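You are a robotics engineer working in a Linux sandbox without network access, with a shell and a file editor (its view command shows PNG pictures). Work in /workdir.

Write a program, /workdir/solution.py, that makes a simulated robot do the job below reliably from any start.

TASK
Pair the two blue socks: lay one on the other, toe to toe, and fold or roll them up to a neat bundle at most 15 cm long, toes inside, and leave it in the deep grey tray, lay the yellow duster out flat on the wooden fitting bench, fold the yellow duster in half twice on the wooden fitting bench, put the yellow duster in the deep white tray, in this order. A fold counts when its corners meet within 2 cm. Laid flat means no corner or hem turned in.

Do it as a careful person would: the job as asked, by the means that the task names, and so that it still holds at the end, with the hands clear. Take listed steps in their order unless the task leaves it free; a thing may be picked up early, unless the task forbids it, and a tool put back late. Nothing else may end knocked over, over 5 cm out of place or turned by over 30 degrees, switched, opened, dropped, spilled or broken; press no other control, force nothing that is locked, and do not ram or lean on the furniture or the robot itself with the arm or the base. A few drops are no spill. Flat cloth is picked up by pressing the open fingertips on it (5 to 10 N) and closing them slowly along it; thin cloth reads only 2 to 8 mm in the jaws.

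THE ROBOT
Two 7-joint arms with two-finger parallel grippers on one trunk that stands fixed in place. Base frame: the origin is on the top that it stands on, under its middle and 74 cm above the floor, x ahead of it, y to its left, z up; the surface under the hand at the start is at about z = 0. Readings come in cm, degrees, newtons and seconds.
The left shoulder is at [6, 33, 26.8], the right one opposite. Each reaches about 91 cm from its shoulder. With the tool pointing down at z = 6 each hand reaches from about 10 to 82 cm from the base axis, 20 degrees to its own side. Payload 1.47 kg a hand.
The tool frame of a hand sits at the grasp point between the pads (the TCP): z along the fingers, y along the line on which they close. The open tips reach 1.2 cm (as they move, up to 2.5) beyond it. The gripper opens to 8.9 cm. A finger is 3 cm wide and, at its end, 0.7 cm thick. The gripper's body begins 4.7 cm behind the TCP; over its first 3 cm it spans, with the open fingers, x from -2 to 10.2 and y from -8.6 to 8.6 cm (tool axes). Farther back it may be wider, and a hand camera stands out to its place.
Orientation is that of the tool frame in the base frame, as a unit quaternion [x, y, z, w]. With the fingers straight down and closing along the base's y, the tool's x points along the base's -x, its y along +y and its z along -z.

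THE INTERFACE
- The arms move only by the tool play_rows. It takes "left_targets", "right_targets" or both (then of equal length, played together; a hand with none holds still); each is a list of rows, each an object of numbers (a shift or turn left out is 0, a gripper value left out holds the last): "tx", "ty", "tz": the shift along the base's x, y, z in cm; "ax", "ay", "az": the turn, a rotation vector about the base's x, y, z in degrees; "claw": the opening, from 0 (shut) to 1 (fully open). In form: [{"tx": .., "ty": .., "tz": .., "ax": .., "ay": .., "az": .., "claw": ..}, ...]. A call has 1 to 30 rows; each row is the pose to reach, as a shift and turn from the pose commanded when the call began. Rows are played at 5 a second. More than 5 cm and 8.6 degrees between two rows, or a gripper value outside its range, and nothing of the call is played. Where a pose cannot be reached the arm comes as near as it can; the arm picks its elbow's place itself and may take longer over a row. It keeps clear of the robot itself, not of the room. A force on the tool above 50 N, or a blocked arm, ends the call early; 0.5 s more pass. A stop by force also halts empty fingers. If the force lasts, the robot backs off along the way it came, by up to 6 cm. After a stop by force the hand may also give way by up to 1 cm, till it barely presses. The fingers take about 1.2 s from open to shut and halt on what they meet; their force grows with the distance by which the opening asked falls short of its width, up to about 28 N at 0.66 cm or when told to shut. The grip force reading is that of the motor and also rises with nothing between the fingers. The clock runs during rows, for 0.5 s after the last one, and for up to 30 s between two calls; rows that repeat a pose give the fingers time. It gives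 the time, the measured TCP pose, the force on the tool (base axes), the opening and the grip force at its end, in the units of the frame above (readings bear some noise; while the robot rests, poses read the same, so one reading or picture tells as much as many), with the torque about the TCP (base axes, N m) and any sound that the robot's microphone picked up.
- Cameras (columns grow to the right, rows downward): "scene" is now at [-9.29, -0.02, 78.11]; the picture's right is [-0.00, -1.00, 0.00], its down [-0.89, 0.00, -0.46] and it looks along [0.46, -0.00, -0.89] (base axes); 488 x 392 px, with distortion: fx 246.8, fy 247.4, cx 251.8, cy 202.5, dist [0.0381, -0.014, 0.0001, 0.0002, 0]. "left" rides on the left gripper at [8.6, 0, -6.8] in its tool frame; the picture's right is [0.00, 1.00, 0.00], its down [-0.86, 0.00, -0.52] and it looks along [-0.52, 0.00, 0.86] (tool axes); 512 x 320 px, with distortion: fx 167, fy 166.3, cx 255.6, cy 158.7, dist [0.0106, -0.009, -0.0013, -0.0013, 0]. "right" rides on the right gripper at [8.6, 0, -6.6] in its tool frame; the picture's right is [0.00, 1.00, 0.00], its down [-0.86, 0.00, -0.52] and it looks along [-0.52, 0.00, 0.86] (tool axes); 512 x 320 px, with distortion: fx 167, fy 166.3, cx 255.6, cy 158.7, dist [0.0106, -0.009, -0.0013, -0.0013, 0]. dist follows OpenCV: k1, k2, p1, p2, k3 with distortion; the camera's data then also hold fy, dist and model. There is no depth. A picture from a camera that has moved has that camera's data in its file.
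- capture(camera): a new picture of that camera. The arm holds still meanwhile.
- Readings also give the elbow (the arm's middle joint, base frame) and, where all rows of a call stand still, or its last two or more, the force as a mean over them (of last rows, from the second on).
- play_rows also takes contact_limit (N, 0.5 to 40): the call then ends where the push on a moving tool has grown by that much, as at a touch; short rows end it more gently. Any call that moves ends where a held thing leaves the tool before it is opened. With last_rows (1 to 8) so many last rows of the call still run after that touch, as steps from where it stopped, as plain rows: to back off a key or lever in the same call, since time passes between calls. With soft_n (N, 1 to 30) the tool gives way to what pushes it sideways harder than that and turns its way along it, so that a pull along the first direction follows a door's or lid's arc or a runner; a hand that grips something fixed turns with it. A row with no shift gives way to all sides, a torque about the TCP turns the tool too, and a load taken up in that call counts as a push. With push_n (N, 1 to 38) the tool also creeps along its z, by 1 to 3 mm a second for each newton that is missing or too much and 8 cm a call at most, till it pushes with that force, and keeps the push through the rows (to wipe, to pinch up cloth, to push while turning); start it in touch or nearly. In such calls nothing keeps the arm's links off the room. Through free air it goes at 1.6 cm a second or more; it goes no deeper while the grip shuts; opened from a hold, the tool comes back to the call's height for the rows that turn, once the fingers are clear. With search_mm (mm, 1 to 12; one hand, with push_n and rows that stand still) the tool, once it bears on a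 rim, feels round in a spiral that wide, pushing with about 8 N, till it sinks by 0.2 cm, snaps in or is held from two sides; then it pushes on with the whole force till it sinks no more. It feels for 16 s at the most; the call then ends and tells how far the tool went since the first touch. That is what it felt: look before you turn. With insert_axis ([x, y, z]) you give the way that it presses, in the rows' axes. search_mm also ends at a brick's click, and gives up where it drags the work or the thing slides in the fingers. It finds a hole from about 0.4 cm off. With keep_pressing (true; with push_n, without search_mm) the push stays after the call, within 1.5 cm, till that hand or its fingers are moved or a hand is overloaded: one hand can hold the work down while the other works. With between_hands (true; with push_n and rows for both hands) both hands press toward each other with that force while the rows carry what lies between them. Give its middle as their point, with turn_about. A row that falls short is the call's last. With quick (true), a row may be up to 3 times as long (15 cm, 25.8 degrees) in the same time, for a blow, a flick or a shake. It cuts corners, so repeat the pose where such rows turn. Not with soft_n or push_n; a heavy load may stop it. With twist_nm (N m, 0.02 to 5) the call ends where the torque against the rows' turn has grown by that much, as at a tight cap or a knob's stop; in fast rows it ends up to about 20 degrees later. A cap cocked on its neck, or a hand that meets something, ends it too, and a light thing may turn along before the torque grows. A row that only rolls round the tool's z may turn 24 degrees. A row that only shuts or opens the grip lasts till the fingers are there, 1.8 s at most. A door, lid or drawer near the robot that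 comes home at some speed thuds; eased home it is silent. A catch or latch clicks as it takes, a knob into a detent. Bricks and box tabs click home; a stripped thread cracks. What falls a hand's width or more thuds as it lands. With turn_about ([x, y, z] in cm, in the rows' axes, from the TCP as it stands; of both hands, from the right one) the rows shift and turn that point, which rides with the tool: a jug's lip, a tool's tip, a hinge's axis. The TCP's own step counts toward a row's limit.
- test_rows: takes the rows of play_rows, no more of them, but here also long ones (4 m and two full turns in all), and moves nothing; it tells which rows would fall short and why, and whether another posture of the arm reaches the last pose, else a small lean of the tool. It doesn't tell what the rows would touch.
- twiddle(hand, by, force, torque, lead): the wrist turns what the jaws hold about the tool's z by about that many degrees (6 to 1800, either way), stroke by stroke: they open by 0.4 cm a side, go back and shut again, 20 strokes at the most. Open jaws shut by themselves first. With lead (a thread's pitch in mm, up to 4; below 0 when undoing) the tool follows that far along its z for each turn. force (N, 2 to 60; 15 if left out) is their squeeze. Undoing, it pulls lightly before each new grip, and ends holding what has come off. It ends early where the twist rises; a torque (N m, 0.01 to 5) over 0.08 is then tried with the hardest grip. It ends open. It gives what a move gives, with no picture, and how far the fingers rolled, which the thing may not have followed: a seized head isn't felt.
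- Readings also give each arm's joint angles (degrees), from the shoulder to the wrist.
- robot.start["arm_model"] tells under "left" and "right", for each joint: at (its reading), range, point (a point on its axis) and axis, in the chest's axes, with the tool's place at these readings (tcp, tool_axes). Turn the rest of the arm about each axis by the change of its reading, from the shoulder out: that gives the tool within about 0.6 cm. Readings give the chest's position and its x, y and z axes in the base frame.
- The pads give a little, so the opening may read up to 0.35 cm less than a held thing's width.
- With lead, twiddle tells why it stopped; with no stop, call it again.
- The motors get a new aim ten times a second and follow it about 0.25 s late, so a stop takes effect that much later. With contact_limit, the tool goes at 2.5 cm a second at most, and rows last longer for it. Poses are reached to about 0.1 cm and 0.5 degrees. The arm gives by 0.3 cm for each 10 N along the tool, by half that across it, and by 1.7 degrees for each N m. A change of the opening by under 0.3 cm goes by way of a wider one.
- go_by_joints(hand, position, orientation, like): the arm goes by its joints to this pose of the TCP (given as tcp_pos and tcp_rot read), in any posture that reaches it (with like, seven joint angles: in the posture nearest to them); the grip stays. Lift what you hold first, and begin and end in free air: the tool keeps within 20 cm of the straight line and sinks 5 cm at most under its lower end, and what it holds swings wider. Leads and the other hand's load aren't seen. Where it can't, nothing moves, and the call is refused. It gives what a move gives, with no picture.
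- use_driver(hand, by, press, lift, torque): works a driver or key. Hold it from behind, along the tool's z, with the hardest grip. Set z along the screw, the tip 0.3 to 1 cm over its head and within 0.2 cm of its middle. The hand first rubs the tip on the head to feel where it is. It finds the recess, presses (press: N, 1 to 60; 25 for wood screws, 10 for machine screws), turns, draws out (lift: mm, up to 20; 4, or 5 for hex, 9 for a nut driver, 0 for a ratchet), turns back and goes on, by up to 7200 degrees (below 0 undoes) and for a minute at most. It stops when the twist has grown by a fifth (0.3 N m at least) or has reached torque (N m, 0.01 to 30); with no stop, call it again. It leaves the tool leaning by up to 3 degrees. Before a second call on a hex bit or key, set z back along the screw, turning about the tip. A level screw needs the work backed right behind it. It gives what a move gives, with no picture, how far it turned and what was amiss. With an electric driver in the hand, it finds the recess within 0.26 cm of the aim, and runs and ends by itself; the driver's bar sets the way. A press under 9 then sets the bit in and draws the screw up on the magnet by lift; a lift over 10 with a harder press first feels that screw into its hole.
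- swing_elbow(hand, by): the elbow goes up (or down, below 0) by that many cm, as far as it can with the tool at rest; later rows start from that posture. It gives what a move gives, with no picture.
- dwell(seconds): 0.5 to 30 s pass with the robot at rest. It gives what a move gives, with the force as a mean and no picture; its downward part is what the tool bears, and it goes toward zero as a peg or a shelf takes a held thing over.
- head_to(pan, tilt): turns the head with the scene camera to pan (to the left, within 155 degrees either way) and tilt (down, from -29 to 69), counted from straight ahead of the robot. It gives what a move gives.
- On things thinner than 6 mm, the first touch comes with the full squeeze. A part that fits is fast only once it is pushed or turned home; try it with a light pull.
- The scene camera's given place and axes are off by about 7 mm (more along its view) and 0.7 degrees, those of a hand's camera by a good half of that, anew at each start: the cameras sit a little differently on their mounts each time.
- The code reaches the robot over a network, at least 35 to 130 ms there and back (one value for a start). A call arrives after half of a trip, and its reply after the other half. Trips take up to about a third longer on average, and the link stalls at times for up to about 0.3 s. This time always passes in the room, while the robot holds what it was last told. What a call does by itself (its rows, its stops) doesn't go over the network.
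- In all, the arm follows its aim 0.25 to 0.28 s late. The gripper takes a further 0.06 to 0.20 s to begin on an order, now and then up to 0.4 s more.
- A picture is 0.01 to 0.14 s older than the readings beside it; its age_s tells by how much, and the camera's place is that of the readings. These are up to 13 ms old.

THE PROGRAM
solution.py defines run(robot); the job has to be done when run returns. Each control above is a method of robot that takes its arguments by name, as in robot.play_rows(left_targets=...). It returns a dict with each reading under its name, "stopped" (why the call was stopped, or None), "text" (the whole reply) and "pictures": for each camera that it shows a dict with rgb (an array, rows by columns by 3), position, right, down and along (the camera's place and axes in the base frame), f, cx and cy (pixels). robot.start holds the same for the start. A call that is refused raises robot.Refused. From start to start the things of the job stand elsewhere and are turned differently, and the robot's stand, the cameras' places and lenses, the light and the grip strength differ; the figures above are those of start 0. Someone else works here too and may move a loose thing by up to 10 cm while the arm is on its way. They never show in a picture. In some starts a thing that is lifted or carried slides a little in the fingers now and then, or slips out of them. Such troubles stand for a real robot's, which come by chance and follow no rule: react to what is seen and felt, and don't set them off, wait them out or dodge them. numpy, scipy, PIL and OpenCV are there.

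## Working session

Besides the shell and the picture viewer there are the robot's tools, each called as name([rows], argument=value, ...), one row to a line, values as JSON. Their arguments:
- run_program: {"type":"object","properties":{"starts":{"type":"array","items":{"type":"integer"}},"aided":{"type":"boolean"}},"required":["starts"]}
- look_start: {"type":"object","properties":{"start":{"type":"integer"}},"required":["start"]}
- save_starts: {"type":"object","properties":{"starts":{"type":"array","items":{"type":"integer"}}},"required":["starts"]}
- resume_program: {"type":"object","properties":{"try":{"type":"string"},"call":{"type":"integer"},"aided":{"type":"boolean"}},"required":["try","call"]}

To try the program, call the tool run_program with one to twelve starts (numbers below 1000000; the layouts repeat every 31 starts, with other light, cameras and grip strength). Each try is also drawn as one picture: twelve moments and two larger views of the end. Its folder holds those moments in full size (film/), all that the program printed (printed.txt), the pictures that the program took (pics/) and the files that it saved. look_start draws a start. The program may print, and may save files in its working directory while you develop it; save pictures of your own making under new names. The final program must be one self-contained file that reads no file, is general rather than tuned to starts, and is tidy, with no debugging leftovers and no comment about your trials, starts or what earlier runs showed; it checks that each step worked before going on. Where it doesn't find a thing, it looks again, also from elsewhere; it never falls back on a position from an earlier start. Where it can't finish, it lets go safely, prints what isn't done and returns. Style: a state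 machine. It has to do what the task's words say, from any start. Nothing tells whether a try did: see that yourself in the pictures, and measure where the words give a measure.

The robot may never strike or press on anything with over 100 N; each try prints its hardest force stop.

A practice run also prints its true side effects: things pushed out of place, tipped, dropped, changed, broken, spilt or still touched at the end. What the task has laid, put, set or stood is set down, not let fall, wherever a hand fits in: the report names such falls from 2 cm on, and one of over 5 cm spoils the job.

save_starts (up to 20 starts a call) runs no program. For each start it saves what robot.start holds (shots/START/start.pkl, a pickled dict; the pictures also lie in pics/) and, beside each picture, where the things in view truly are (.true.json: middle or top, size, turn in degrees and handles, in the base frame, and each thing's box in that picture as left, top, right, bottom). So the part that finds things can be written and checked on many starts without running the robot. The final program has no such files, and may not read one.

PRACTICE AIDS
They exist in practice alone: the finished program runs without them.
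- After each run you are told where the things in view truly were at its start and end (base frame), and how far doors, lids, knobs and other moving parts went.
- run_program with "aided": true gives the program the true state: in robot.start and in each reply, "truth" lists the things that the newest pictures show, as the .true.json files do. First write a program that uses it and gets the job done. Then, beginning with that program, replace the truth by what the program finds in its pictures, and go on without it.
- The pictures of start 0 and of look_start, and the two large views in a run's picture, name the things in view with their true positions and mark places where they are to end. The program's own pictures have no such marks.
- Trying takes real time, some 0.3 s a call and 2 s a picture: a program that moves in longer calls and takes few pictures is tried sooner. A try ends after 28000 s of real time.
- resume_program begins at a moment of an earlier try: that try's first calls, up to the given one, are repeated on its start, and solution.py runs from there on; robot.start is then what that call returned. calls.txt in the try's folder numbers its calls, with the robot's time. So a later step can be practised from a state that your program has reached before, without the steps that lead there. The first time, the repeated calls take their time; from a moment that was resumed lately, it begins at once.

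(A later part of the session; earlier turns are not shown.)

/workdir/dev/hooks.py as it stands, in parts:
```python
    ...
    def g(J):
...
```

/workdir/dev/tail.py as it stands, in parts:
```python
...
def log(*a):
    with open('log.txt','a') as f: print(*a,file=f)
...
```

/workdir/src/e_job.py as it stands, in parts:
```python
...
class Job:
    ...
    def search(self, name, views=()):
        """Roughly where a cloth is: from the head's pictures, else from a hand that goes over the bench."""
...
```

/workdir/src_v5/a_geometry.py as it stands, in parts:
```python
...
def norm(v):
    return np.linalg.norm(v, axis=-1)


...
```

```bash
cd /workdir; cat src/e_job.py src/z_run.py
```

```text
# --------------------------------------------------------------------------------------------
# The job
# --------------------------------------------------------------------------------------------

PANS = (-70.0, 70.0, 0.0)
COLOUR = {"socks": is_blue, "duster": is_yellow}
EDGE = 1
BUNDLE_LENGTH = 15.0
FLAT_AREA = 780.0           # the least that the duster covers when nothing of it is turned in
PEEL_INSET, PEEL_PRESS, PEEL_HEIGHT = 2.8, 0.25, 24.0
FRESH_STARTS = 3            # how often a badly folded duster is opened again
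ATTEMPTS = {"survey": 3, "draw_sock": 5, "lay_out_sock": 4, "stack_socks": 4, "fold_toes": 3, "fold_heels": 3, "stow_socks": 4,
            "drag_duster": 14, "spread_duster": 12, "fold_in_half": 6, "fold_in_quarter": 6, "stow_duster": 6, "peel_duster": 10}
SETBACKS = 15
STEPS = ("pairing the socks", "folding the socks to a bundle", "leaving the bundle in the grey tray", "laying the duster out flat",
         "folding the duster in half", "folding it in half again", "putting it in the white tray")


class Job:
    """The state machine. Each state returns the next one. The states that act are followed by an
    inspection, which judges from a new picture how far the work has really come."""

    def __init__(self, robot):
        self.arms = Arms(robot)
        self.room = None
        self.inspection = self.survey
        self.done = 0           # how many of the steps have been seen to be done
        self.flaws = []         # what was left short of what is asked
        self.places = {}        # the box round each cloth where it is expected
        self.shapes = []        # the patches of the cloth that was looked at last
        self.sock_area = self.sock_length = None
        self.stack = None
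        self.leg = None         # direction from the socks' heels to their cuffs
        self.sites = self.spread = None
        self.corners = []       # of the duster, to take it by
        self.hem = self.side = None     # the laid-out duster's measures along its first crease and across it
        self.folds = []         # the direction in which each of its folds went
        self.second = None      # the direction in which the second is to go
        self.areas = []         # that it covered after each attempt to open it
        self.fresh_starts = 0

    # Finding things ---------------------------------------------------------------------------

    def patches(self, view, name, around, half=45.0):
        return [shape for shape in cloth_in(view, COLOUR[name], around, half=half) if self.room.bench.distance(shape.centre) < 3.0]

    def find(self, name):
        """The patches of a cloth, all of it in view of a hand's camera."""
        place = self.places[name]
        for _ in range(4):
            shapes = self.patches(self.arms.look(replace(place, size=place.size + 5.0)), name, place.centre)
            if not shapes:
                place = self.search(name)
                continue
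            outline = np.vstack([shape.outline for shape in shapes])
            place = self.places[name] = Box.around(outline)
            if all(shape.whole for shape in shapes):
                return shapes
            cut = np.vstack([shape.outline[shape.unseen] for shape in shapes])
            place = Box.around(np.vstack([outline, cut + 8.0 * direction(cut - place.centre)]))
        raise Setback(f"no clear view of the {name}")

    def search(self, name, views=()):
        """Roughly where a cloth is: from the head's pictures, else from a hand that goes over the bench."""
        bench = self.room.bench
        if not views:
            self.arms.travel({})
            views = [self.arms.scene(pan) for pan in PANS]
        tiles = (self.arms.look(Box(bench.centre + unit(bench.angle) * along, bench.angle, np.array([30.0, 50.0])))
                 for along in (45.0, -45.0, 15.0, -15.0))
        for group in chain([views], ([tile] for tile in tiles)):
            outlines = [shape.outline for view in group for shape in self.patches(view, name, bench.centre, 80.0)]
            if outlines:
                return Box.around(np.vstack(outlines))
        raise Setback(f"the {name} cannot be found")

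    def find_trays(self, views=()):
        """Looks at the places where the bench has not been seen bare until both trays are found."""
        found, grid = [], Grid(self.room.bench.centre, 80.0, 1.0)
        unseen = Room(self.room.bench).free(grid.points) > 0
        reachable = np.max([self.room.margin(hand, Pose(grid.points, 1.0, heading(grid.points - SHOULDER[hand][:2]),
                                                        direction(grid.points - SHOULDER[hand][:2]) * lean))
                            for hand in HANDS for lean in (-25.0, 0.0, 25.0)], axis=0) > 0
        for _ in range(10):
            for view in views:
                surfaces = Surfaces(view, grid, 0.0)
                unseen &= ~ndimage.binary_opening(surfaces.wood | surfaces.cloth)
            spot = grid.points.reshape(-1, 2)[(ndimage.distance_transform_edt(unseen) * np.where(reachable, 1.0, 0.3)).argmax()]
            views = [self.arms.look(Box(spot, 0.0, np.full(2, TRAY_SIDE)))]
            unseen &= norm(grid.points - spot) > 3.0
            for whiteness, tray in trays_in(views[0], self.room.bench, spot):
                if norm(tray.centre - spot) < 16.0 and all(norm(tray.centre - known.centre) > 12.0 for _, known in found):
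                    found.append((whiteness, tray))
                    unseen &= tray.distance(grid.points) > 1.0
            if len(found) >= 2:
                found.sort(key=lambda entry: entry[0])
                self.room.trays = {"grey": found[0][1], "white": found[-1][1]}
                return
        raise Setback("the trays cannot be found")

    def find_tray(self, name):
        """Looks at a tray again, which someone may have moved."""
        for _ in range(3):
            old = self.room.trays[name]
            view = self.arms.look(replace(old, size=old.size + 4.0))
            trays = [tray for whiteness, tray in trays_in(view, self.room.bench, old.centre)
                     if norm(tray.centre - old.centre) < 14.0 and whiteness * (1 if name == "white" else -1) > -1.0]
            if not trays:
                self.find_trays()
                continue
            tray = self.room.trays[name] = min(trays, key=lambda tray: norm(tray.centre - old.centre))
            if norm(tray.centre - old.centre) < 3.0:
                return tray
        raise Setback(f"no clear view of the {name} tray")

    def in_tray(self, name):
        return self.find_tray(name).distance(self.shapes[0].outline).max() < 0.8

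    # Handling ---------------------------------------------------------------------------------

    def reach_for(self, name, shape, grips, opening):
        """Brings the hands over their grips; returns the grips as corrected by a close look."""
        self.arms.travel(grips, {hand: opening for hand in grips})
        shifts = {hand: shift_since(shape, self.arms.picture(hand), COLOUR[name], grip.xy) for hand, grip in grips.items()}
        if any(shift is None for shift in shifts.values()):
            raise Setback(f"the {name} moved")
        return {hand: grip.shifted(shifts[hand]) for hand, grip in grips.items()}

    def take(self, name, shape, grips, opening, top=1.0, press=PRESS):
        grips = self.reach_for(name, shape, grips, opening)
        self.arms.pinch(grips, top, press)
        return grips

    def take_edge(self, name, flap, hand, grip, inward):
        self.arms.scoop(self.reach_for(name, self.shapes[0], {hand: grip}, flap.opening), inward, flap)

    def trail(self, hand, path):
        """Takes a pinched sock along a hanging path and lets it go."""
        for part, step in ((path[:4], 3.5), (path[4:5], 2.0), (path[5:], 2.5)):
            self.arms.glide({hand: part}, step)
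            self.arms.check_hold([hand])
        self.arms.let_go([hand], TOE_JAWS)

    def fold_over(self, name, flap, edge, inward, place):
        """Carries the layers at an edge over to a place."""
        _, hand, grip, goal = plan_flap(self.room, flap, edge, inward, place)
        self.take_edge(name, flap, hand, grip, inward)
        self.arms.glide({hand: fold_path(self.arms.pose(hand), goal, flap.height, flap.lean)}, 2.0)
        self.arms.check_hold([hand])
        self.arms.open_from(hand, inward if flap.lean > 10 else -inward, flap.jaws)
        pose = self.arms.pose(hand)
        back = -pose.axes()[2] * 4.0
        self.arms.glide({hand: [pose.shifted(back[:2], back[2]), replace(pose.shifted(back[:2], 9.0), lean=np.zeros(2))]}, 2.0)

    def stow(self, name, flap, inward, tray_name, way_in):
        """Takes a folded cloth by an edge and lays it in a tray; returns the angle by which it was turned."""
        size, tray = self.shapes[0].extent(inward), self.room.trays[tray_name]
        hanging = size[0] - flap.bite
        _, hand, grip, side = plan_stow(self.room, flap, self.shapes[0].end(-inward), inward, size, tray, way_in)
        self.take_edge(name, flap, hand, grip, inward)
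        upright = replace(self.arms.pose(hand), lean=np.zeros(2))
        self.arms.glide({hand: [upright.shifted(inward * 0.2 * up, up) for up in (2.0, max(hanging + 3.0, CLEAR))]}, 1.5)
        for _ in range(3):
            _, place, lying = plan_place(self.room, hand, tray, flap, size, side, way_in)
            path = way_in(place, lying, hanging)
            self.arms.travel({hand: replace(path[0], z=hanging + TRAY_HEIGHT + 4.0)})
            self.arms.check_hold([hand])
            if not tray_gone(self.arms.picture(hand), tray):
                self.places[name] = tray
                self.arms.glide({hand: path}, 1.2)
                self.arms.open_from(hand, lying, flap.jaws)
                self.arms.glide({hand: [self.arms.pose(hand).shifted(up=up) for up in (4.0, 10.0)]}, 2.0)
                return heading(lying) - heading(inward)
            tray = self.find_tray(tray_name)
        raise Setback(f"the {tray_name} tray is not where it was seen")

    def put_down(self):
        """Sets whatever the hands hold down on the bench, and lets go."""
        shut = [hand for hand in HANDS if self.arms.holds(hand)]
        holding = [hand for hand in shut if self.arms.width(hand) > EMPTY]
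        with suppress(Setback):
            if len(holding) == 1 and self.arms.pose(holding[0]).z > CLEAR:
                pose = self.arms.pose(holding[0])
                self.arms.travel({holding[0]: plan_rest(self.room, holding[0], pose.xy, pose.z)})
        with suppress(Setback):
            if holding:
                self.arms.feel({hand: self.room.within_reach(hand, replace(self.arms.pose(hand), z=1.5)) for hand in holding}, 0.5, 4.0)
        with suppress(Setback):
            if shut:
                self.arms.let_go(shut, 4.5)

    # States: the survey and the socks ---------------------------------------------------------

    def survey(self):
        views = [self.arms.scene(pan) for pan in PANS]
        bench = bench_in(views)
        if bench is None:
            raise Setback("the bench cannot be found")
        self.room = self.arms.room = Room(bench)
        for view in views:
            view.balance(bench)
        for hand in HANDS:
            self.arms.straighten(hand)
        self.places = {name: self.search(name, views) for name in COLOUR}
        self.find_trays(views)
        return self.inspect_socks

    def inspect_socks(self):
        self.inspection = self.inspect_socks
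        self.shapes = self.find("socks")
        singles = (self.shapes if len(self.shapes) > 1 else self.shapes[0].cut_at_notches())[:2]
        area, length = sum(shape.area for shape in self.shapes), self.shapes[0].box.size[0]
        if self.stack is None:
            self.sock_area, self.sock_length = area / 2, max(single.box.size[0] for single in singles)
        if len(self.shapes) > 1 or area > 1.25 * self.sock_area or length > self.sock_length + 3.0:
            self.done = 0
            if len(singles) < 2 or any(single.area < 0.8 * self.sock_area or single.box.size[0] < 0.85 * self.sock_length for single in singles):
                return self.lay_out_sock
            self.stack = plan_stack(self.room, [Sock(single) for single in singles])
            return self.draw_sock if self.stack.cramped(self.room) else self.stack_socks
        self.done = 1
        if length > 0.8 * self.sock_length:
            return self.fold_toes
        stowed = length < TRAY_SIDE and self.in_tray("grey")
        if length > BUNDLE_LENGTH + 2.0 and not stowed:
            return self.fold_heels
        self.done = 2
        if not stowed:
            return self.stow_socks
        if length > BUNDLE_LENGTH + 0.5:
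            self.flaws.append(f"the socks' bundle is {length:.0f} cm long")
        self.done = 3
        return self.inspect_duster

    def draw_sock(self):
        """Draws a sock's toe away from a tray, so that the hand fits in."""
        sock, lean, other = self.stack.cramped(self.room)[0]
        hand, grip, shift = plan_draw(self.room, sock, lean, other)
        grip = self.take("socks", sock.shape, {hand: grip}, TOE_JAWS)[hand]
        self.arms.glide({hand: [grip.shifted(up=1.5), grip.shifted(shift, 1.5), grip.shifted(shift, 0.8)]}, 1.2)
        self.arms.let_go([hand], TOE_JAWS + 1.0)
        return self.inspect_socks

    def lay_out_sock(self):
        """Takes a sock that lies crumpled or askew by its farthest end, and lays it out beside the other again."""
        if self.stack is None:
            raise Setback("the two socks cannot be told apart")
        distance = self.stack.lower.shape.distance
        shape = max(self.shapes, key=lambda shape: distance(shape.outline).max())
        end = shape.outline[distance(shape.outline).argmax()]
        inward = direction(shape.points[norm(shape.points - end) < 7.0].mean(axis=0) - end)
        hand, grip, path = plan_lay_out(self.room, end, inward, self.stack.upper)
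        self.take("socks", shape, {hand: grip}, TOE_JAWS, 2.5)
        self.places["socks"] = Box.around(np.vstack([self.stack.upper.shape.outline, self.stack.lower.shape.outline]))
        self.trail(hand, path)
        return self.inspect_socks

    def stack_socks(self):
        plan = self.stack
        grip = self.take("socks", plan.upper.shape, {plan.hand: plan.grip}, TOE_JAWS)[plan.hand]
        self.leg = plan.lower.leg
        self.trail(plan.hand, plan.path(grip))
        self.places["socks"] = plan.lower.shape.box
        return self.inspect_socks

    def fold_toes(self):
        pair = Sock(self.shapes[0], self.leg)
        self.leg = pair.leg
        place = pair.cuff - pair.leg * TOES_SHORT + left_of(pair.leg) * pair.heel_side * TOES_ASIDE
        self.fold_over("socks", TOES, pair.toe, direction(place - pair.toe), place)
        self.places["socks"] = Box((pair.bend + pair.cuff) / 2, heading(pair.leg), np.array([24.0, 12.0]))
        return self.inspect_socks

    def fold_heels(self):
        shape = self.shapes[0]
        leg = self.leg = unit(wrap(shape.box.angle, heading(self.leg), 180.0))
        self.fold_over("socks", HEELS, shape.end(-leg), leg, shape.end(leg))
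        return self.inspect_socks

    def stow_socks(self):
        self.leg = turned(self.leg, self.stow("socks", BUNDLE, self.leg, "grey", lay_path))
        return self.inspect_socks

    # States: the duster -----------------------------------------------------------------------

    def inspect_duster(self):
        self.inspection = self.inspect_duster
        self.shapes = self.find("duster")
        shape = self.shapes[0]
        self.corners = square_corners(shape)
        if self.corners and shape.area > FLAT_AREA and shape.box.size[1] > 0.9 * shape.box.size[0]:
            self.done, self.folds, self.areas = 4, [], []
            return self.fold_in_half
        stowed = shape.area < TRAY_SIDE ** 2 and self.in_tray("white") if len(self.folds) == 2 else False
        if len(self.folds) == 2 and self.fold_counts(shape, 1):
            self.folds.pop()
        if self.folds and (self.fold_counts(shape, len(self.folds)) or self.accept(shape)):
            self.done = 4 + len(self.folds) + stowed
            return None if stowed else self.stow_duster if len(self.folds) == 2 else self.fold_in_quarter
        self.done = 3
        self.corners = shape.corners()
        self.areas.append(shape.area)
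        stuck = len(self.areas) > 2 and max(self.areas[-2:]) < 1.08 * self.areas[-3]
        if self.folds or stuck or self.room.trays["white"].distance(shape.centre) < 0:
            return self.peel_duster
        self.sites = self.sites or Sites(self.room)
        self.spread = plan_spread(self.room, self.sites, self.corners)
        return self.spread_duster if self.spread else self.drag_duster

    def fold_counts(self, shape, folds):
        """Whether the duster's outline is that of so many good folds."""
        over = unit(wrap(shape.box.angle, heading(self.folds[0]), 90.0))
        expected = np.array([self.side / 2 + 0.4, self.hem / folds + 0.5 * folds])
        return np.abs(shape.extent(over) - expected).max() < 1.3 and shape.area > 0.88 * shape.box.size.prod()

    def accept(self, shape):
        """When no fresh start is left, a fold that is out is noted and kept."""
        if self.fresh_starts < FRESH_STARTS or shape.area > 1.3 * self.hem * self.side / 2 ** len(self.folds):
            return False
        self.flaws.append("the duster's corners may be more than 2 cm apart")
        return True

    def peel_duster(self):
        """Opens a doubled duster: lifts its top layer alone, from a little inside a corner."""
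        shape = self.shapes[0]
        corners = [corner for corner in self.corners if all((corner.xy - shape.centre) @ over > 0 for over in self.folds)] or self.corners
        self.fresh_starts += bool(self.folds)
        self.folds, self.areas = [], []
        self.pull([replace(corner, xy=corner.xy + corner.inward * PEEL_INSET) for corner in corners], 4.0, PEEL_PRESS, PEEL_HEIGHT)
        return self.inspect_duster

    def drag_duster(self):
        """Pulls the duster along by a corner, which opens it and shows its other corners."""
        self.pull(self.corners, 2.0, PRESS, 6.0)
        return self.inspect_duster

    def pull(self, corners, top, press, height):
        plans = [(plan_drag(self.room, corner), corner) for corner in corners]
        _, hand, grip, end = best((score + 8 * corner.quality() - 8 * (corner.quality() < 0.02), *plan) for (score, *plan), corner in plans)
        grip = self.take("duster", self.shapes[0], {hand: grip}, CORNER_JAWS, top, press)[hand]
        length, way = norm(end.xy - grip.xy), direction(end.xy - grip.xy)
        self.places["duster"] = Box(end.xy - 14.0 * way, heading(way), np.array([34.0, 26.0]))
        pull = [replace(end, xy=grip.xy + way * along, z=height) for along in (10.0, max(length - 0.8 * height, 11.0))]
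        self.arms.glide({hand: [grip.shifted(up=height / 2), *pull, end]}, 3.5)
        self.arms.let_go([hand], CORNER_JAWS + 0.5)

    def spread_duster(self):
        """Holds the duster up by two corners, draws its hem taut and trails it onto the bench."""
        plan = self.spread
        grips = self.take("duster", self.shapes[0], plan.grips, CORNER_JAWS, 1.5)
        self.places["duster"] = Box(plan.centre, heading(plan.ahead), np.full(2, SIDE))
        self.arms.glide(plan.carry(grips), 3.5)
        self.arms.check_hold(HANDS)
        self.arms.feel({hand: self.room.within_reach(hand, pose) for hand, pose in plan.hanging(SIDE + 4.0).items()}, 0.2, 2.5)
        gap = norm(self.arms.pose("left").xy - self.arms.pose("right").xy) - 0.4
        self.arms.glide({hand: [pose] for hand, pose in plan.hanging(gap).items()}, 2.5)
        self.arms.glide(plan.lay(gap), 2.5)
        self.arms.let_go(HANDS, CORNER_JAWS + 0.5)
        return self.inspect_duster

    def fold_in_half(self):
        shape = self.shapes[0]
        over, grips, goals = plan_first_fold(self.room, self.corners)
        hem = direction(grips["left"].xy - grips["right"].xy)
        self.hem, self.side = shape.extent(hem)
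        half = self.places["duster"] = Box(shape.centre + over * self.side / 4, heading(hem), np.array([self.hem, self.side / 2]))
        _, self.second = best((plan_flap(self.room, HALVED, half.centre - way * self.hem / 2, way, half.centre + way * self.hem / 2)[0], way)
                              for way in (hem, -hem))
        self.arms.scoop(self.reach_for("duster", shape, grips, FLAT.opening), over, FLAT)
        self.folds = [over]
        paths = {hand: fold_path(self.arms.pose(hand), goals[hand] + SKEW * self.second, FLAT.height) for hand in HANDS}
        self.arms.glide({hand: [pose.shifted(-0.3 * SIGN[hand] * hem) for pose in path[:-1]] + path[-1:] for hand, path in paths.items()}, 2.5)
        self.arms.let_go(HANDS, FLAT.jaws)
        return self.inspect_duster

    def fold_in_quarter(self):
        shape = self.shapes[0]
        over, aside = unit(wrap(shape.box.angle, heading(self.second), 180.0)), self.folds[0] * HALVED.aside
        self.folds.append(over)
        self.fold_over("duster", HALVED, shape.end(-over) + aside, over, shape.end(over) + aside)
        self.places["duster"] = Box(shape.centre + 7.0 * over, shape.box.angle, np.full(2, SIDE / 2))
        return self.inspect_duster

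    def stow_duster(self):
        """Carries the duster by its second crease, which holds all its layers together."""
        inward = unit(wrap(self.shapes[0].box.angle, heading(self.folds[EDGE]), 90.0))
        swing = self.stow("duster", QUARTERED, inward, "white", comb_path)
        self.folds = [turned(over, swing) for over in self.folds]
        return self.inspect_duster


def run(robot):
    job = Job(robot)
    state, attempts, setbacks = job.survey, Counter(), []
    while state:
        name = state.__name__
        attempts[name] += 1
        if attempts[name] > ATTEMPTS.get(name, np.inf) or len(setbacks) > SETBACKS:
            print(f"Giving up at {name}." + (f" Last setback: {setbacks[-1]}." if setbacks else ""))
            break
        try:
            state = state()
        except (Setback, ValueError) as setback:
            setbacks.append(setback)
            job.put_down()
            state = job.inspection
    undone = [*STEPS[job.done:], *dict.fromkeys(job.flaws)]
    print("Not done: " + "; ".join(undone) + "." if undone else "The job is done.")
```

```bash
cd /workdir; ls runs | sed 's/_start.*//' | uniq -c | tr '\n' ' '; echo; grep -n -iE "mid|centre|middle" dev/e*.py | cut -c1-200 | head -40; cat dev/e18.py
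```

```text
      1 004       4 005       2 006      12 007       8 008       8 009      12 010       1 011       1 012       2 014       2 015      12 016       1 017      12 018       1 019       4 020       3 021       8 022       6 023       1 024       1 025      12 026      12 027      12 028      12 029      12 030      12 031 
dev/e12.py:9:    b=R.bench; corner=b.centre+turned(V(-56,-28),b.angle)
dev/e12.py:10:    note('grey'); A.look(R.trays['grey'].centre if 'grey' in R.trays else corner)
dev/e12.py:11:    note('socks'); A.look(b.centre+turned(V(-53.3,5.5),b.angle))
dev/e12.py:12:    note('white'); A.look(R.trays['white'].centre)
dev/e12.py:13:    note('heap'); A.look(b.centre+turned(V(-33,21.7),b.angle),hands=['right'])
dev/e14.py:8:    A=J.arms; u=unit(wrap(sh.box.angle,110,180))*d; h,g=best_grip(J,sh.box.centre,u)
dev/e14.py:13:    # side +1: at the crease, -1: at the hems, 0 middle
dev/e14.py:14:    A=J.arms; u=unit(wrap(sh.box.angle,heading(u),90)); al=(sh.outline-sh.box.centre)@u; L=np.ptp(al); e=u*(side or 1)
dev/e14.py:15:    xy=sh.box.centre+e*(L/2-inside-w/2)*abs(side); h,g=best_grip(J,xy,u)
dev/e18.py:34:    shift=home-sh.centre; shift=direction(shift)*min(norm(shift),5)
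dev/e18.py:47:    A.glide({h:[replace(A.pose(h).shifted(up=z),lean=np.zeros(2)) for z in (4.,10.)]},2.); J.places['duster']=replace(sh.box,centre=sh.box.centre+shift)
dev/e18.py:56:            J.fold_in_half(); look(J,'inspect_duster1'); J.fold_in_quarter(); home=look(J,'inspect_duster2').centre
dev/e19.py:60:            way=unit(tray.angle+45+90*k); place=unwound(h,Pose(tray.centre+way*(fwd+p['bite']-diag/2),0.6+lean/40,heading(way)+side,-way*lean))
dev/e7.py:42:    mid=(g['left'].xy+g['right'].xy)/2; gap=norm(g['left'].xy-g['right'].xy); E=left_of(d)
dev/e7.py:54:    A.glide(path(at(mid+n*1,4,gap-1,0),at((mid+top)/2,20,gap-1.5,0.5),at(top,30,gap-1.5)),3.5)
dev/e7.py:64:    cs=square(s); m=s.box.centre; sg=dict(left=1,right=-1)
dev/e7.py:77:    m,(L,W),a=s.box.centre,s.box.size,s.box.angle; d=unit(wrap(a,-90,180)); w=P['w2']; h='left'
def until_flat(J,r,limit):
    state=J.inspect_duster
    for _ in range(26):
        if state==J.fold_in_half: return True
        if r.t>limit: return False
        try: state=state()
        except Setback: J.put_down(); state=J.inspect_duster
def look(J,tag):
    note(tag); J.shapes=J.find('duster'); return J.shapes[0]
def frame(J):
    sh=J.shapes[0]; v,u=(unit(wrap(sh.box.angle,heading(f),90.)) for f in J.folds); J.folds=[v,u]; return u,v
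def layers(J,r,order):
    u,v=frame(J); c=true_corners(r)[order]; e=c[1:,:2]-c[0,:2]
    return dict(m=round(float(norm(c[:,None,:2]-c[:,:2]).max()),1),u=(e@u).round(1).tolist(),v=(e@v).round(1).tolist(),z=c[:,2].tolist(),size=J.shapes[0].extent(u).round(1).tolist(),area=round(J.shapes[0].area))
def transfer(J,r,p,home):
    note('xfer'); A=J.arms; R=J.room; sh=J.shapes[0]; u,v=frame(J); mode=p['mode']; d=-(u+v)/2**.5
    corner=u*(sh.end(u)@u)+v*(sh.end(v)@v)
    flap=Flap(bite=p.get('bite',5),top=3.2,press=p.get('press',0.45),thickness=1.5,height=p.get('height',1.8),overhang=0.8,sink=0.3,pace=0.4,jaws=p.get('bite',5)+1.0)
    edge,inward={'edge':(sh.end(u)+v*p.get('aside',0),-u),'side':(sh.end(v)+u*p.get('aside',0),-v),'diag':(corner+d*0.5,d),'nose':(corner,d)}[mode]
    length=sh.extent(inward)[0]; hanging=length-flap.bite
    opts=[]
    for h,side in product(HANDS,(-90,90)):
        g=unwound(h,Pose(corner+d*flap.bite,0.,heading(d)+side+90)) if mode=='nose' else flap.grip(h,edge,inward,side)
        opts.append((path_score(R,h,g,[g.shifted(up=20)])+10*min(R.off_rims(g,8)-.5,0)-abs(Arm(h,g).roll)/300,h,g))
    sc,h,g=best(opts)
    if sc<-3: log('XNONE',sc); return False
    if mode=='nose':
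        g=J.reach_for('duster',sh,{h:g},8.8)[h]; A.glide({h:[replace(g,z=2.6)]},3.); A.feel({h:replace(g,z=-0.3)},0.4,3.5)
        z=Pose.of_tool(*A.measured(h),8.8).z; log('NOSEZ',round(z,2)); g=replace(g,z=max(min(z-0.3,p['z']),0.1))
        A.run_jaws({h:[g]*2},None); ws=[*np.linspace(8.8,1.5,14),0,0,0]; A.run_jaws({h:[g]*len(ws)},ws); A.check_hold([h]); log('HELD',A.width(h))
    else: J.take_edge('duster',flap,h,g,inward)
    A.picture(h); w0=A.width(h); lean=inward*p.get('lean',0); up=replace(A.pose(h),lean=np.zeros(2)); start=up.xy
    A.glide({h:[up.shifted(inward*0.6,2.0),replace(up.shifted(inward*0.3*hanging,hanging+4),lean=lean)]},1.5)
    shift=home-sh.centre; shift=direction(shift)*min(norm(shift),5)
    place=replace(up,xy=start+shift,z=p['z']+0.3 if mode=='nose' else flap.height)
    path=lay_path(place,inward,hanging); path=[replace(q,lean=lean*k) for q,k in zip(path,(1,1,0.6,0))]
    top=replace(path[0],z=hanging+8); other=replace(top,xy=top.xy+direction(SHOULDER[h][:2]+V(30,0)-top.xy)*14,turn=top.turn-25*np.sign(Arm(h,top).roll))
    A.travel({h:other}); A.travel({h:top}); A.picture(h); w1=A.width(h); A.check_hold([h])
    A.glide({h:path},1.2); A.picture(h)
    if mode=='nose':
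        ws=[*np.linspace(1.5,p.get('open',8),12)]; A.run_jaws({h:[place]*len(ws)},ws)
    elif p.get('un'):
        ws=np.linspace(1.5,flap.jaws,10); a=place.xy+inward*0.75; z=p['un']
        P=lambda w:by_finger(a,z,inward,place.turn,min(np.degrees(np.arcsin(np.clip((z-0.3)/(w+FINGER_END),0,1))),22.),w)
        A.run_jaws(in_rows(A.poses(),{h:[P(1.5)]},0.5),None); A.run_jaws({h:[P(w) for w in ws]},ws)
    else: _open(A,h,inward,flap.jaws)
    A.glide({h:[replace(A.pose(h).shifted(up=z),lean=np.zeros(2)) for z in (4.,10.)]},2.); J.places['duster']=replace(sh.box,centre=sh.box.centre+shift)
    log('XW',w0,w1); return True
def main(r):
    Q=eval(open('/workdir/dev/plan.txt').read()); LIMIT=Q['limit']; todo=list(Q[START%31]); PEEK[0]=False
    J=Job(r); R,J.places['duster']=known_room(); J.room=J.arms.room=R; J.find_tray=lambda n:R.trays[n]
    for h in HANDS: J.arms.straighten(h)
    while todo and r.t<LIMIT-110:
        try:
            if not until_flat(J,r,LIMIT-70): return
            J.fold_in_half(); look(J,'inspect_duster1'); J.fold_in_quarter(); home=look(J,'inspect_duster2').centre
            order=np.argsort(true_corners(r)[:,2]); a=layers(J,r,order); log('F2',a)
            while todo and r.t<LIMIT-15 and a['m']<4.2 and a['area']<256 and min(a['size'])>12.5:
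                p=todo.pop(0)
                if transfer(J,r,p,home):
                    look(J,'xlook'); b=layers(J,r,order); log('XFER',(p,a,b)); a=b
        except Setback as e: log('SETBACK',e); J.put_down()
        J.hem=99; LAST[0]=''
```

```bash
cd /workdir; awk '/== fold_in_quarter/{f=1} f{print; n++} /^F2/{if(f) exit}' runs/031_start418/log.txt | cut -c1-260; cat dev/kin.py; grep -n "def end" -A12 src/b_vision.py; grep -n "def extent" -A6 src/b_vision.py
```

```text
== fold_in_quarter
[96] play_rows 1 r2 t206.5   r [48.0,-10.7,28.15] F[0.4,0.2,0.3] w6.97 g0.0 E[6,-32,57] J[25,-9,5,122,-6,56,31] M[-0.02,-0.03,0.02]
[97] go_by_joints  r3 t207.9   r [59.76,-19.99,12.87] F[0.9,-0.4,-0.8] w6.97 g0.0 E[21,-29,52] J[15,22,-1,105,0,53,2] M[-0.02,0.01,0.02]
     like [14, 21, 0, 105, 0, 54, 2]
[98] capture  r1 t  right
     T blue [[21.9, 63.0, 0.6], [39.3, 50.2, 0.2], [59.4, 60.1, 0.3], [55.6, 66.7, 0.6]] top 1.0 open 1.0
     T blue [[21.9, 51.3, 0.6], [39.3, 38.5, 0.2], [59.4, 48.4, 0.3], [55.6, 55.0, 0.6]] top 1.0 open 1.0
     T yell [[58.8, 4.0, 0.3], [63.8, -23.0, 0.3], [64.6, -22.0, 1.4], [58.8, 4.9, 0.7]] top 2.0 open 0.52
[99] play_rows 4 r3 t209.5   r [59.63,-20.39,3.73] F[0.8,0.3,0.1] w6.97 g0.0 E[25,-28,50] J[14,30,-1,109,1,41,1] M[-0.01,0.03,0.03]
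[100] play_rows 6 r7 t211.3 stopped in row 6 (right hand): the force on the tool changed by as much as was asked; the   r [59.63,-20.42,2.62] F[0.3,0.3,1.4] w6.97 g0.4 E[25,-28,49] J[14,32,-1,109,1,39,1] M[0.11,0.0,-0.04]
[101] play_rows 3 r7 t212.5   r [59.76,-20.37,2.29] F[-2.2,-1.4,7.9] w7.11 g2.3 E[26,-29,49] J[11,32,1,109,4,39,-3] M[-0.04,0.01,0.0]
[102] play_rows 20 r40 t217.4   r [59.41,-18.15,2.91] F[-0.6,-2.0,8.9] w1.07 g26.6 E[26,-31,48] J[3,33,9,108,16,41,-14] M[0.07,0.0,-0.01]
HELD 1.07
[103] play_rows 14 r29 t220.8   r [56.12,-2.3,4.83] F[0.9,0.2,3.2] w0.94 g23.0 E[24,-23,48] J[28,35,4,99,-3,46,22] M[0.03,-0.01,0.0]
[104] play_rows 8 r12 t223.1   r [55.77,-0.79,4.69] F[0.5,0.1,-0.2] w4.04 g0.0 E[25,-22,47] J[30,36,4,97,-4,47,24] M[-0.01,0.01,0.02]
[105] play_rows 5 r8 t224.7   r [55.76,-0.81,13.74] F[0.4,0.3,1.1] w4.04 g0.1 E[22,-24,50] J[29,28,5,94,-3,58,23] M[-0.01,0.02,0.02]
CPU 0.2
== inspect_duster2
[106] play_rows 1 r4 t226.7   r [55.76,-0.77,12.52] F[0.0,-0.5,-0.8] w8.89 g0.1 E[22,-23,50] J[29,30,5,94,-3,57,23] M[0.01,-0.01,0.0]
[107] go_by_joints  r3 t228.4   r [45.9,-4.55,27.61] F[0.2,0.3,0.3] w8.89 g0.2 E[8,-32,57] J[32,-6,6,119,-6,56,31] M[0.03,0.0,0.01]
     like [39, -7, 0, 118, 0, 57, 29]
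[108] capture  r1 t  right
     T blue [[21.9, 63.0, 0.6], [39.3, 50.2, 0.2], [59.4, 60.1, 0.3], [55.6, 66.7, 0.6]] top 1.0 open 1.0
     T blue [[21.9, 51.3, 0.6], [39.3, 38.5, 0.2], [59.4, 48.4, 0.3], [55.6, 55.0, 0.6]] top 1.0 open 1.0
     T yell [[58.9, 3.9, 0.3], [57.4, 3.5, 2.6], [57.3, 5.7, 2.3], [59.0, 4.9, 0.8]] top 3.9 open 0.28
AX ([53.6, -3.5], 19.0, 101.9, 15.0, 28.2, 29.8)
SEEN [(232, [16.0, 15.8], 20.1)]
F2 {'m': 2.4, 'u': [0.9, 2.2, 0.1], 'v': [0.4, -0.9, -1.5], 'z': [0.3, 0.8, 2.3, 2.6], 'size': [15.8, 16.0], 'area': 232}
exec(open('/workdir/dev/t1.py').read()); exec(open('/workdir/dev/lays.py').read())
import re,os
M=pickle.load(open('/workdir/shots/0/start.pkl','rb'))['arm_model']
def fk(hand,q):
    m=M[hand]; P=np.array(m['point'])+[0,0,26.8]; A=np.array(m['axis']); tcp=np.array(m['tcp'])+[0,0,26.8]; T=np.array(m['tool_axes']).T
    for i in range(7):
        R=Rotation.from_rotvec(A[i]*(q[i]-m['at'][i]),degrees=True); p=P[i].copy()
        P[i+1:]=R.apply(P[i+1:]-p)+p if i<6 else P[i+1:]; 
        if i<6: A[i+1:]=R.apply(A[i+1:])
        tcp=R.apply(tcp-p)+p; T=R.as_matrix()@T
    return P,A,tcp,T
def entries():
    for f in glob.glob('/workdir/runs/'+os.environ.get('R','')+'*/log.txt'):
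        s=int(f.split('start')[1].split('/')[0])
        for line in open(f):
            for m in re.finditer(r' ([lr]) (\[[^]]*\]) F\S+ w\S+ g\S+ E(\[[^]]*\]) J(\[[^]]*\])',line):
                yield s,f,line,{'l':'left','r':'right'}[m[1]],np.array(json.loads(m[2])),np.array(json.loads(m[3])),np.array(json.loads(m[4]),float)
192:    def end(self, outward):
193-        """Where the outline crosses the line that leads outward from the middle."""
194-        along, across = turned(self.points - self.centre, -heading(outward)).T
195-        return self.centre + outward * along[np.abs(across) < 1.5].max()
196-
197-    def extent(self, along):
198-        """Its length along a direction and its width across that."""
199-        return np.ptp(turned(self.outline, -heading(along)), axis=0)
200-
201-    def arc(self, index, start, end):
202-        """The outline from start to end cm after the point with this index."""
203-        first, last = round(start / self.SPACING), round(end / self.SPACING)
204-        step = 1 if last >= first else -1
197:    def extent(self, along):
198-        """Its length along a direction and its width across that."""
199-        return np.ptp(turned(self.outline, -heading(along)), axis=0)
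200-
201-    def arc(self, index, start, end):
202-        """The outline from start to end cm after the point with this index."""
203-        first, last = round(start / self.SPACING), round(end / self.SPACING)
```

```bash
cd /workdir; cat > dev/t_f2r.py <<'E'
import glob,re,json,sys,numpy as np
np.set_printoptions(precision=1,suppress=True,linewidth=200,sign=' ')
def blocks(pat):
    for f in sorted(glob.glob(f'/workdir/runs/{pat}/log.txt')):
        L=open(f).read().split('\n'); var=''
        for i,l in enumerate(L):
            if l.startswith('VAR'): var=l[4:]
            if l.startswith('== fold_in_quarter'):
                B=[]
                for k in L[i+1:]:
                    B.append(k)
                    if k.startswith('SEEN'): break
                yield f.split('/')[3],var,B
tcp=lambda l:np.array(json.loads(re.search(r' [lr] (\[[^]]*\]) F',l)[1]))
cs=lambda l:np.array(json.loads(re.search(r'(\[\[.*\]\])',l)[1]))
rows=[]
for pat in sys.argv[1:]:
  for name,var,B in blocks(pat):
    if any(b.startswith('SETBACK') for b in B): continue
    T=[cs(b) for b in B if 'T yell' in b]; h=[i for i,b in enumerate(B) if b.startswith('HELD')]
    if len(T)<2 or not h: continue
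    h=h[0]; g=tcp(B[h-1]); nxt=[b for b in B[h:] if 'play_rows' in b]; e=tcp(nxt[0]); a,b=T[0],T[-1]
    moved=np.argsort(-np.linalg.norm((b-a)[:,:2],axis=1)); m,s=moved[:2],moved[2:]
    L4,L3=m[np.argsort(a[m,2])]; L1,L2=s[np.argsort(a[s,2])]
    u=(a[L1]-a[L4])[:2]; W=np.linalg.norm(u); u/=W; v=np.array([-u[1],u[0]]); v*=np.sign((a[L4,:2]-g[:2])@v); F=np.array([u,v]).T
    G=(g[:2]-a[L4,:2])@F; E=(e[:2]-a[L1,:2])@F
    q=lambda c,i,j:(c[i]-c[j])[:2]@F
    mm=np.linalg.norm(b[:,None,:2]-b[:,:2],axis=-1).max()
    print(name[:3]+name[9:].rjust(4),'as',(re.search(r"aside': ([-.0-9]*)",var) or [0,'  '])[1].rjust(3),'W%.1f'%W,'s',q(a,L2,L1),q(a,L3,L4),'G',G,'E',E,'slide',(b[L1]-a[L1])[:2]@F,'L2',q(b,L2,L1),'L3',q(b,L3,L1),'L4',q(b,L4,L1),'z',b[[L3,L4],2],'m%.1f'%mm,B[h][5:])
E
python dev/t_f2r.py '028*' '029*' '030*' '031*' | sed 's/  */ /g'
```

```text
028 0 as 2 W27.6 s [-0.2 0.3] [ 0.2 0.5] G [ 3.6 -5.2] E [-5.7 -5.2] slide [-0.3 0.1] L2 [-0.3 0.5] L3 [ 0.7 -0.3] L4 [-3.5 -1.7] z [ 1.4 2.1] m4.5 0.76
028 1 as 2 W27.7 s [ 0.6 0.4] [ 0.8 0.9] G [ 4.1 -4.2] E [-2.5 -4.9] slide [ 0.1 0. ] L2 [ 0.6 0.3] L3 [ 0.7 0.1] L4 [-1.6 -0.7] z [ 2. 3.3] m2.4 1.04
028 10 as 0 W27.5 s [-1. 1.] [-0.2 -1. ] G [ 3.4 -7.8] E [-3.9 -6.6] slide [ 0. 0.] L2 [-1. 1.3] L3 [-0.3 0.6] L4 [-3.5 -0.1] z [ 1.1 2.2] m3.5 0.94
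028 13 as 0 W27.7 s [-0.3 0.4] [ 0.2 0.3] G [ 4.7 -6.8] E [-5.4 -8.6] slide [ 1.6 -1.9] L2 [-0.2 0.4] L3 [ 0.7 -0.7] L4 [-1. -0.5] z [ 1.8 2.2] m1.7 1.35
028 15 as 0 W25.6 s [ 1.7 -3.6] [-0.7 -1. ] G [ 3.7 -7.8] E [-4.7 -8.3] slide [-0. 0.1] L2 [ 1.6 -3.8] L3 [ 2.7 -2.3] L4 [-0.8 -0.8] z [ 0.3 2.1] m4.1 1.08
028 2 as 0 W27.6 s [-0.1 -0.4] [ 0.5 0.9] G [ 3.6 -6.4] E [-4.6 -7.1] slide [-1.5 -0.1] L2 [ 0. 0.2] L3 [ 0.6 0.1] L4 [-0.9 -0.7] z [ 1.7 2.2] m1.7 1.33
028 20 as 0 W27.8 s [-0.1 0.1] [ 0.9 0.6] G [ 3.8 -7.2] E [-4.4 -7. ] slide [-0.1 0.1] L2 [ 0.1 0.3] L3 [-0.4 0.7] L4 [-1.6 -0.1] z [ 1.7 2.2] m1.7 1.32
028 20 as 2 W29.6 s [-0.3 1. ] [ 0.6 0.2] G [ 3.8 -4. ] E [-5.3 -4.2] slide [-0.2 0.1] L2 [-0.4 1.1] L3 [ 0.9 0. ] L4 [-2.8 0.4] z [ 1.2 2.3] m3.7 0.82
028 24 as 0 W29.2 s [-0.6 0.4] [ 0.8 -0.1] G [ 3.7 -6.7] E [-5.1 -6.7] slide [ 0.1 -0. ] L2 [-0.5 0.4] L3 [ 1. -0.5] L4 [-0.1 0. ] z [ 1.7 2.1] m1.7 0.9
028 3 as 0 W27.8 s [-0.1 0.6] [ 0.6 0.3] G [ 4.9 -7.6] E [-5.9 -7.7] slide [-0. -0.1] L2 [-0.1 0.6] L3 [ 1. 0.6] L4 [-0.6 0.6] z [ 1.6 2.2] m1.6 1.75
028 8 as 0 W27.6 s [-0.5 0.9] [-0.1 0. ] G [ 2.8 -7.4] E [-4.5 -6.7] slide [-0.2 0. ] L2 [-0.6 1.1] L3 [-0.5 1. ] L4 [-3.1 -0.9] z [ 1.5 3.9] m3.3 1.1
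028 8 as 0 W29.7 s [-0.6 2.2] [-0.2 0.5] G [ 3.4 -6. ] E [-4. -5.2] slide [-0.1 -0.1] L2 [-0.7 2.1] L3 [ 0.2 1.8] L4 [-2.1 1.4] z [ 0.8 2.2] m2.5 0.95
029 1 as -1 W29.6 s [ 0.8 0.4] [ 1.1 0.7] G [ 5.3 -7.7] E [-5.5 -7.5] slide [ 0. 0.1] L2 [ 0.9 0.5] L3 [ 1.4 0.9] L4 [ 0.7 -0. ] z [ 1.3 2.2] m1.7 1.18
029 19 as -1 W27.8 s [ 0.3 0.7] [ 1. 0.8] G [ 5.1 -7.5] E [-5.8 -7.4] slide [ 0.5 0.4] L2 [ 0.2 1.1] L3 [ 0.3 0.3] L4 [-1. -0.2] z [ 1.5 2.4] m1.8 1.44
030 372 as W27.1 s [ 1.5 -0. ] [ 1.3 1.9] G [ 4.9 -6.5] E [-4.5 -7.3] slide [-0. 0.1] L2 [ 1.6 0. ] L3 [ 1.9 0.5] L4 [ 0.9 -1.5] z [ 1.5 2.4] m2.1 1.12
030 373 as W29.3 s [ 0.1 -1.2] [ 0.9 -1. ] G [ 5.2 -8.2] E [-6. -8.3] slide [ 0. 0.1] L2 [ 0.2 -1. ] L3 [ 1.2 -1.6] L4 [-0. -0.4] z [ 1.6 1.6] m1.9 1.18
030 376 as W27.4 s [ 0.6 -0.4] [ 0.7 -0.4] G [ 5.4 -8.7] E [-5.8 -8.2] slide [ 0.1 -0. ] L2 [ 0.5 -0.2] L3 [ 1.9 -0.5] L4 [ 0. 0.2] z [ 1.1 2.4] m1.9 1.73
030 379 as W29.7 s [ 0.4 -1.3] [ 0.8 -0.4] G [ 4.9 -7.7] E [-6.3 -8.1] slide [-0.1 -0.1] L2 [ 0.4 -1.2] L3 [ 1.2 -1.5] L4 [-0.5 -0.9] z [ 1.2 2.4] m1.9 1.16
030 380 as W27.5 s [ 0.7 -0.2] [ 0.9 -0.2] G [ 5.3 -8.7] E [-5.6 -8.4] slide [-0.3 0. ] L2 [ 0.7 -0.1] L3 [ 2.4 -1.3] L4 [ 0.8 -0.9] z [ 0.9 2.2] m2.8 0.89
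030 380 as W29.1 s [ 0.8 -0.9] [ 0.4 -1. ] G [ 5.1 -8.3] E [-5.4 -7.9] slide [ 0.1 0. ] L2 [ 0.9 -0.8] L3 [ 2.3 -0.9] L4 [ 0.9 0.2] z [ 1.1 2.1] m2.5 1.11
030 381 as W27.4 s [ 1.1 -0.7] [ 1.2 0.4] G [ 5.2 -8.4] E [-5.2 -8.7] slide [-0.1 -0.1] L2 [ 1.1 -0.6] L3 [ 2.4 -0.5] L4 [ 1. -1.4] z [ 1.4 2.2] m2.4 1.01
030 383 as W27.3 s [ 0.4 -0.5] [ 0.6 -0.8] G [ 5. -8.6] E [-5.9 -8.4] slide [-0.4 -0. ] L2 [ 0.5 -0.2] L3 [ 3.2 -2. ] L4 [ 0.1 -0.6] z [ 0.3 2.4] m3.8 0.94
030 383 as W29.6 s [ 0.8 -1.1] [ 1.2 0.1] G [ 5.2 -7.9] E [-5.5 -7.8] slide [ 0.2 0. ] L2 [ 0.8 -1.1] L3 [ 1.2 0.2] L4 [ 0.6 -0.3] z [ 1.3 2.4] m1.4 1.16
030 386 as W27.0 s [ 0. 0.1] [ 0.1 -0.5] G [ 4.3 -8.2] E [-6.6 -8.2] slide [-0.3 -0.1] L2 [ 0.1 0.2] L3 [ 1.4 -1.2] L4 [-0.7 -1. ] z [ 1.2 2.5] m2.1 0.89
030 387 as W27.2 s [ 0.5 -0.4] [ 0.4 -0.1] G [ 5. -8.1] E [-5.5 -8.5] slide [ 0.1 0. ] L2 [ 0.6 -0.4] L3 [ 1.6 -0.6] L4 [ 0.2 -0.5] z [ 1.2 2. ] m1.7 0.77
030 387 as W27.9 s [ 0.8 -0.3] [ 1.3 0. ] G [ 5.3 -8.6] E [-6. -8.6] slide [-0.5 0.1] L2 [ 0.8 -0.3] L3 [ 2.1 -1. ] L4 [ 0.7 -1. ] z [ 1.1 2.2] m2.3 0.87
030 391 as W29.3 s [-0.4 -0. ] [ 0.6 -1. ] G [ 4.9 -7.9] E [-6.1 -7.6] slide [ 0. 0.] L2 [-0.4 0.2] L3 [ 0.8 -0. ] L4 [-2.6 0. ] z [ 0.6 5.3] m3.4 1.07
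030 392 as W27.7 s [ 0.7 -0.6] [ 1.3 0.9] G [ 5.1 -7.8] E [-5.7 -8.4] slide [-0.3 0. ] L2 [ 0.9 -0.2] L3 [ 2.1 -0.9] L4 [ 0.8 -1.8] z [ 1.6 2.2] m2.3 1.56
030 392 as W27.6 s [ 0.7 -0.3] [ 0.8 0.4] G [ 4.9 -7.6] E [-5.7 -8.2] slide [-0.3 0.1] L2 [ 0.8 -0.3] L3 [ 1.4 -1. ] L4 [-0.4 -1.3] z [ 1.2 2.4] m1.8 0.88
030 402 as W27.8 s [ 0.3 -0.3] [ 1.4 -0.1] G [ 4.8 -8.2] E [-6. -8.2] slide [-0.4 -0. ] L2 [ 0.3 -0.2] L3 [ 1.9 -1.1] L4 [ 0.8 -1. ] z [ 1.1 1.9] m2.2 0.96
031 404 as -1 W29.4 s [ 0.9 -1.1] [ 1.2 -0.6] G [ 5. -8.3] E [-6.1 -8. ] slide [-0.3 -0.1] L2 [ 0.9 -1.1] L3 [ 0.8 -0.5] L4 [-4.5 -0.4] z [ 1.4 5.1] m5.4 1.02
031 407 as -1 W27.3 s [ 0.6 -0.5] [ 0.8 -1. ] G [ 5.5 -8.7] E [-5.5 -8.4] slide [ 0.1 -0.1] L2 [ 0.6 -0.4] L3 [ 1.6 -1.1] L4 [ 0.1 -0.4] z [ 0.9 2.2] m1.9 1.44
031 410 as -1 W29.4 s [ 1.3 -1.8] [ 1.9 0.1] G [ 4.9 -8.1] E [-5.7 -7.9] slide [ 0. 0.] L2 [ 1.4 -1.5] L3 [ 0.7 -0.8] L4 [-0.3 -0.8] z [ 1.4 2. ] m2.1 0.92
031 412 as 1.5 W27.3 s [ 0.7 0.3] [ 0.8 0.6] G [ 4.9 -5.4] E [-6.3 -5.5] slide [-0.2 0.1] L2 [ 0.6 0.4] L3 [ 2. -0.8] L4 [-0. -0.9] z [ 1.8 2.2] m2.2 1.25
031 414 as 1.5 W27.6 s [ 1. 0.] [ 1.1 0.3] G [ 5.3 -5.5] E [-5.9 -5.7] slide [-0.1 0.1] L2 [ 1.1 -0.1] L3 [ 1.3 0.2] L4 [ 0.3 -0.3] z [ 1.8 2.8] m1.3 0.94
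031 417 as 1.5 W27.7 s [ 1. -0.6] [ 1. 0.] G [ 5.3 -4.9] E [-6.3 -5.5] slide [-0.5 0.1] L2 [ 1. -0.4] L3 [ 2.3 -1.9] L4 [ 0.6 -2.2] z [ 1.5 2.1] m2.9 0.89
031 418 as 3.5 W27.5 s [ 0.9 0.2] [ 0.8 1. ] G [ 5.6 -3.4] E [-5.7 -3.8] slide [-0.1 0.1] L2 [ 1. 0.3] L3 [ 2.1 -1.2] L4 [-0.1 -1.5] z [ 2.3 2.6] m2.4 1.07
031 422 as 3.5 W26.8 s [ 0.9 0. ] [ 0.6 0.7] G [ 4.6 -3. ] E [-6. -3.6] slide [ 0. 0.] L2 [ 0.9 0.3] L3 [ 1.5 -1.3] L4 [-0.3 -1.5] z [ 1.8 2.3] m2.1 0.92
031 423 as 3.5 W27.6 s [ 0.6 0.2] [ 0.9 0.6] G [ 5.1 -3.1] E [-6.5 -3.8] slide [-0.2 0.1] L2 [ 0.6 0.2] L3 [ 0.6 -0.8] L4 [-1.1 -1.3] z [ 2. 2.5] m2.3 0.93
031 433 as 3.5 W27.6 s [ 1.2 -0.1] [ 1.5 1.8] G [ 5.6 -2.8] E [-5.2 -3.5] slide [-0.6 0.3] L2 [ 1.2 -0. ] L3 [ 1. 0.8] L4 [-4.9 -1. ] z [ 3.4 3.8] m6.2 0.85
```

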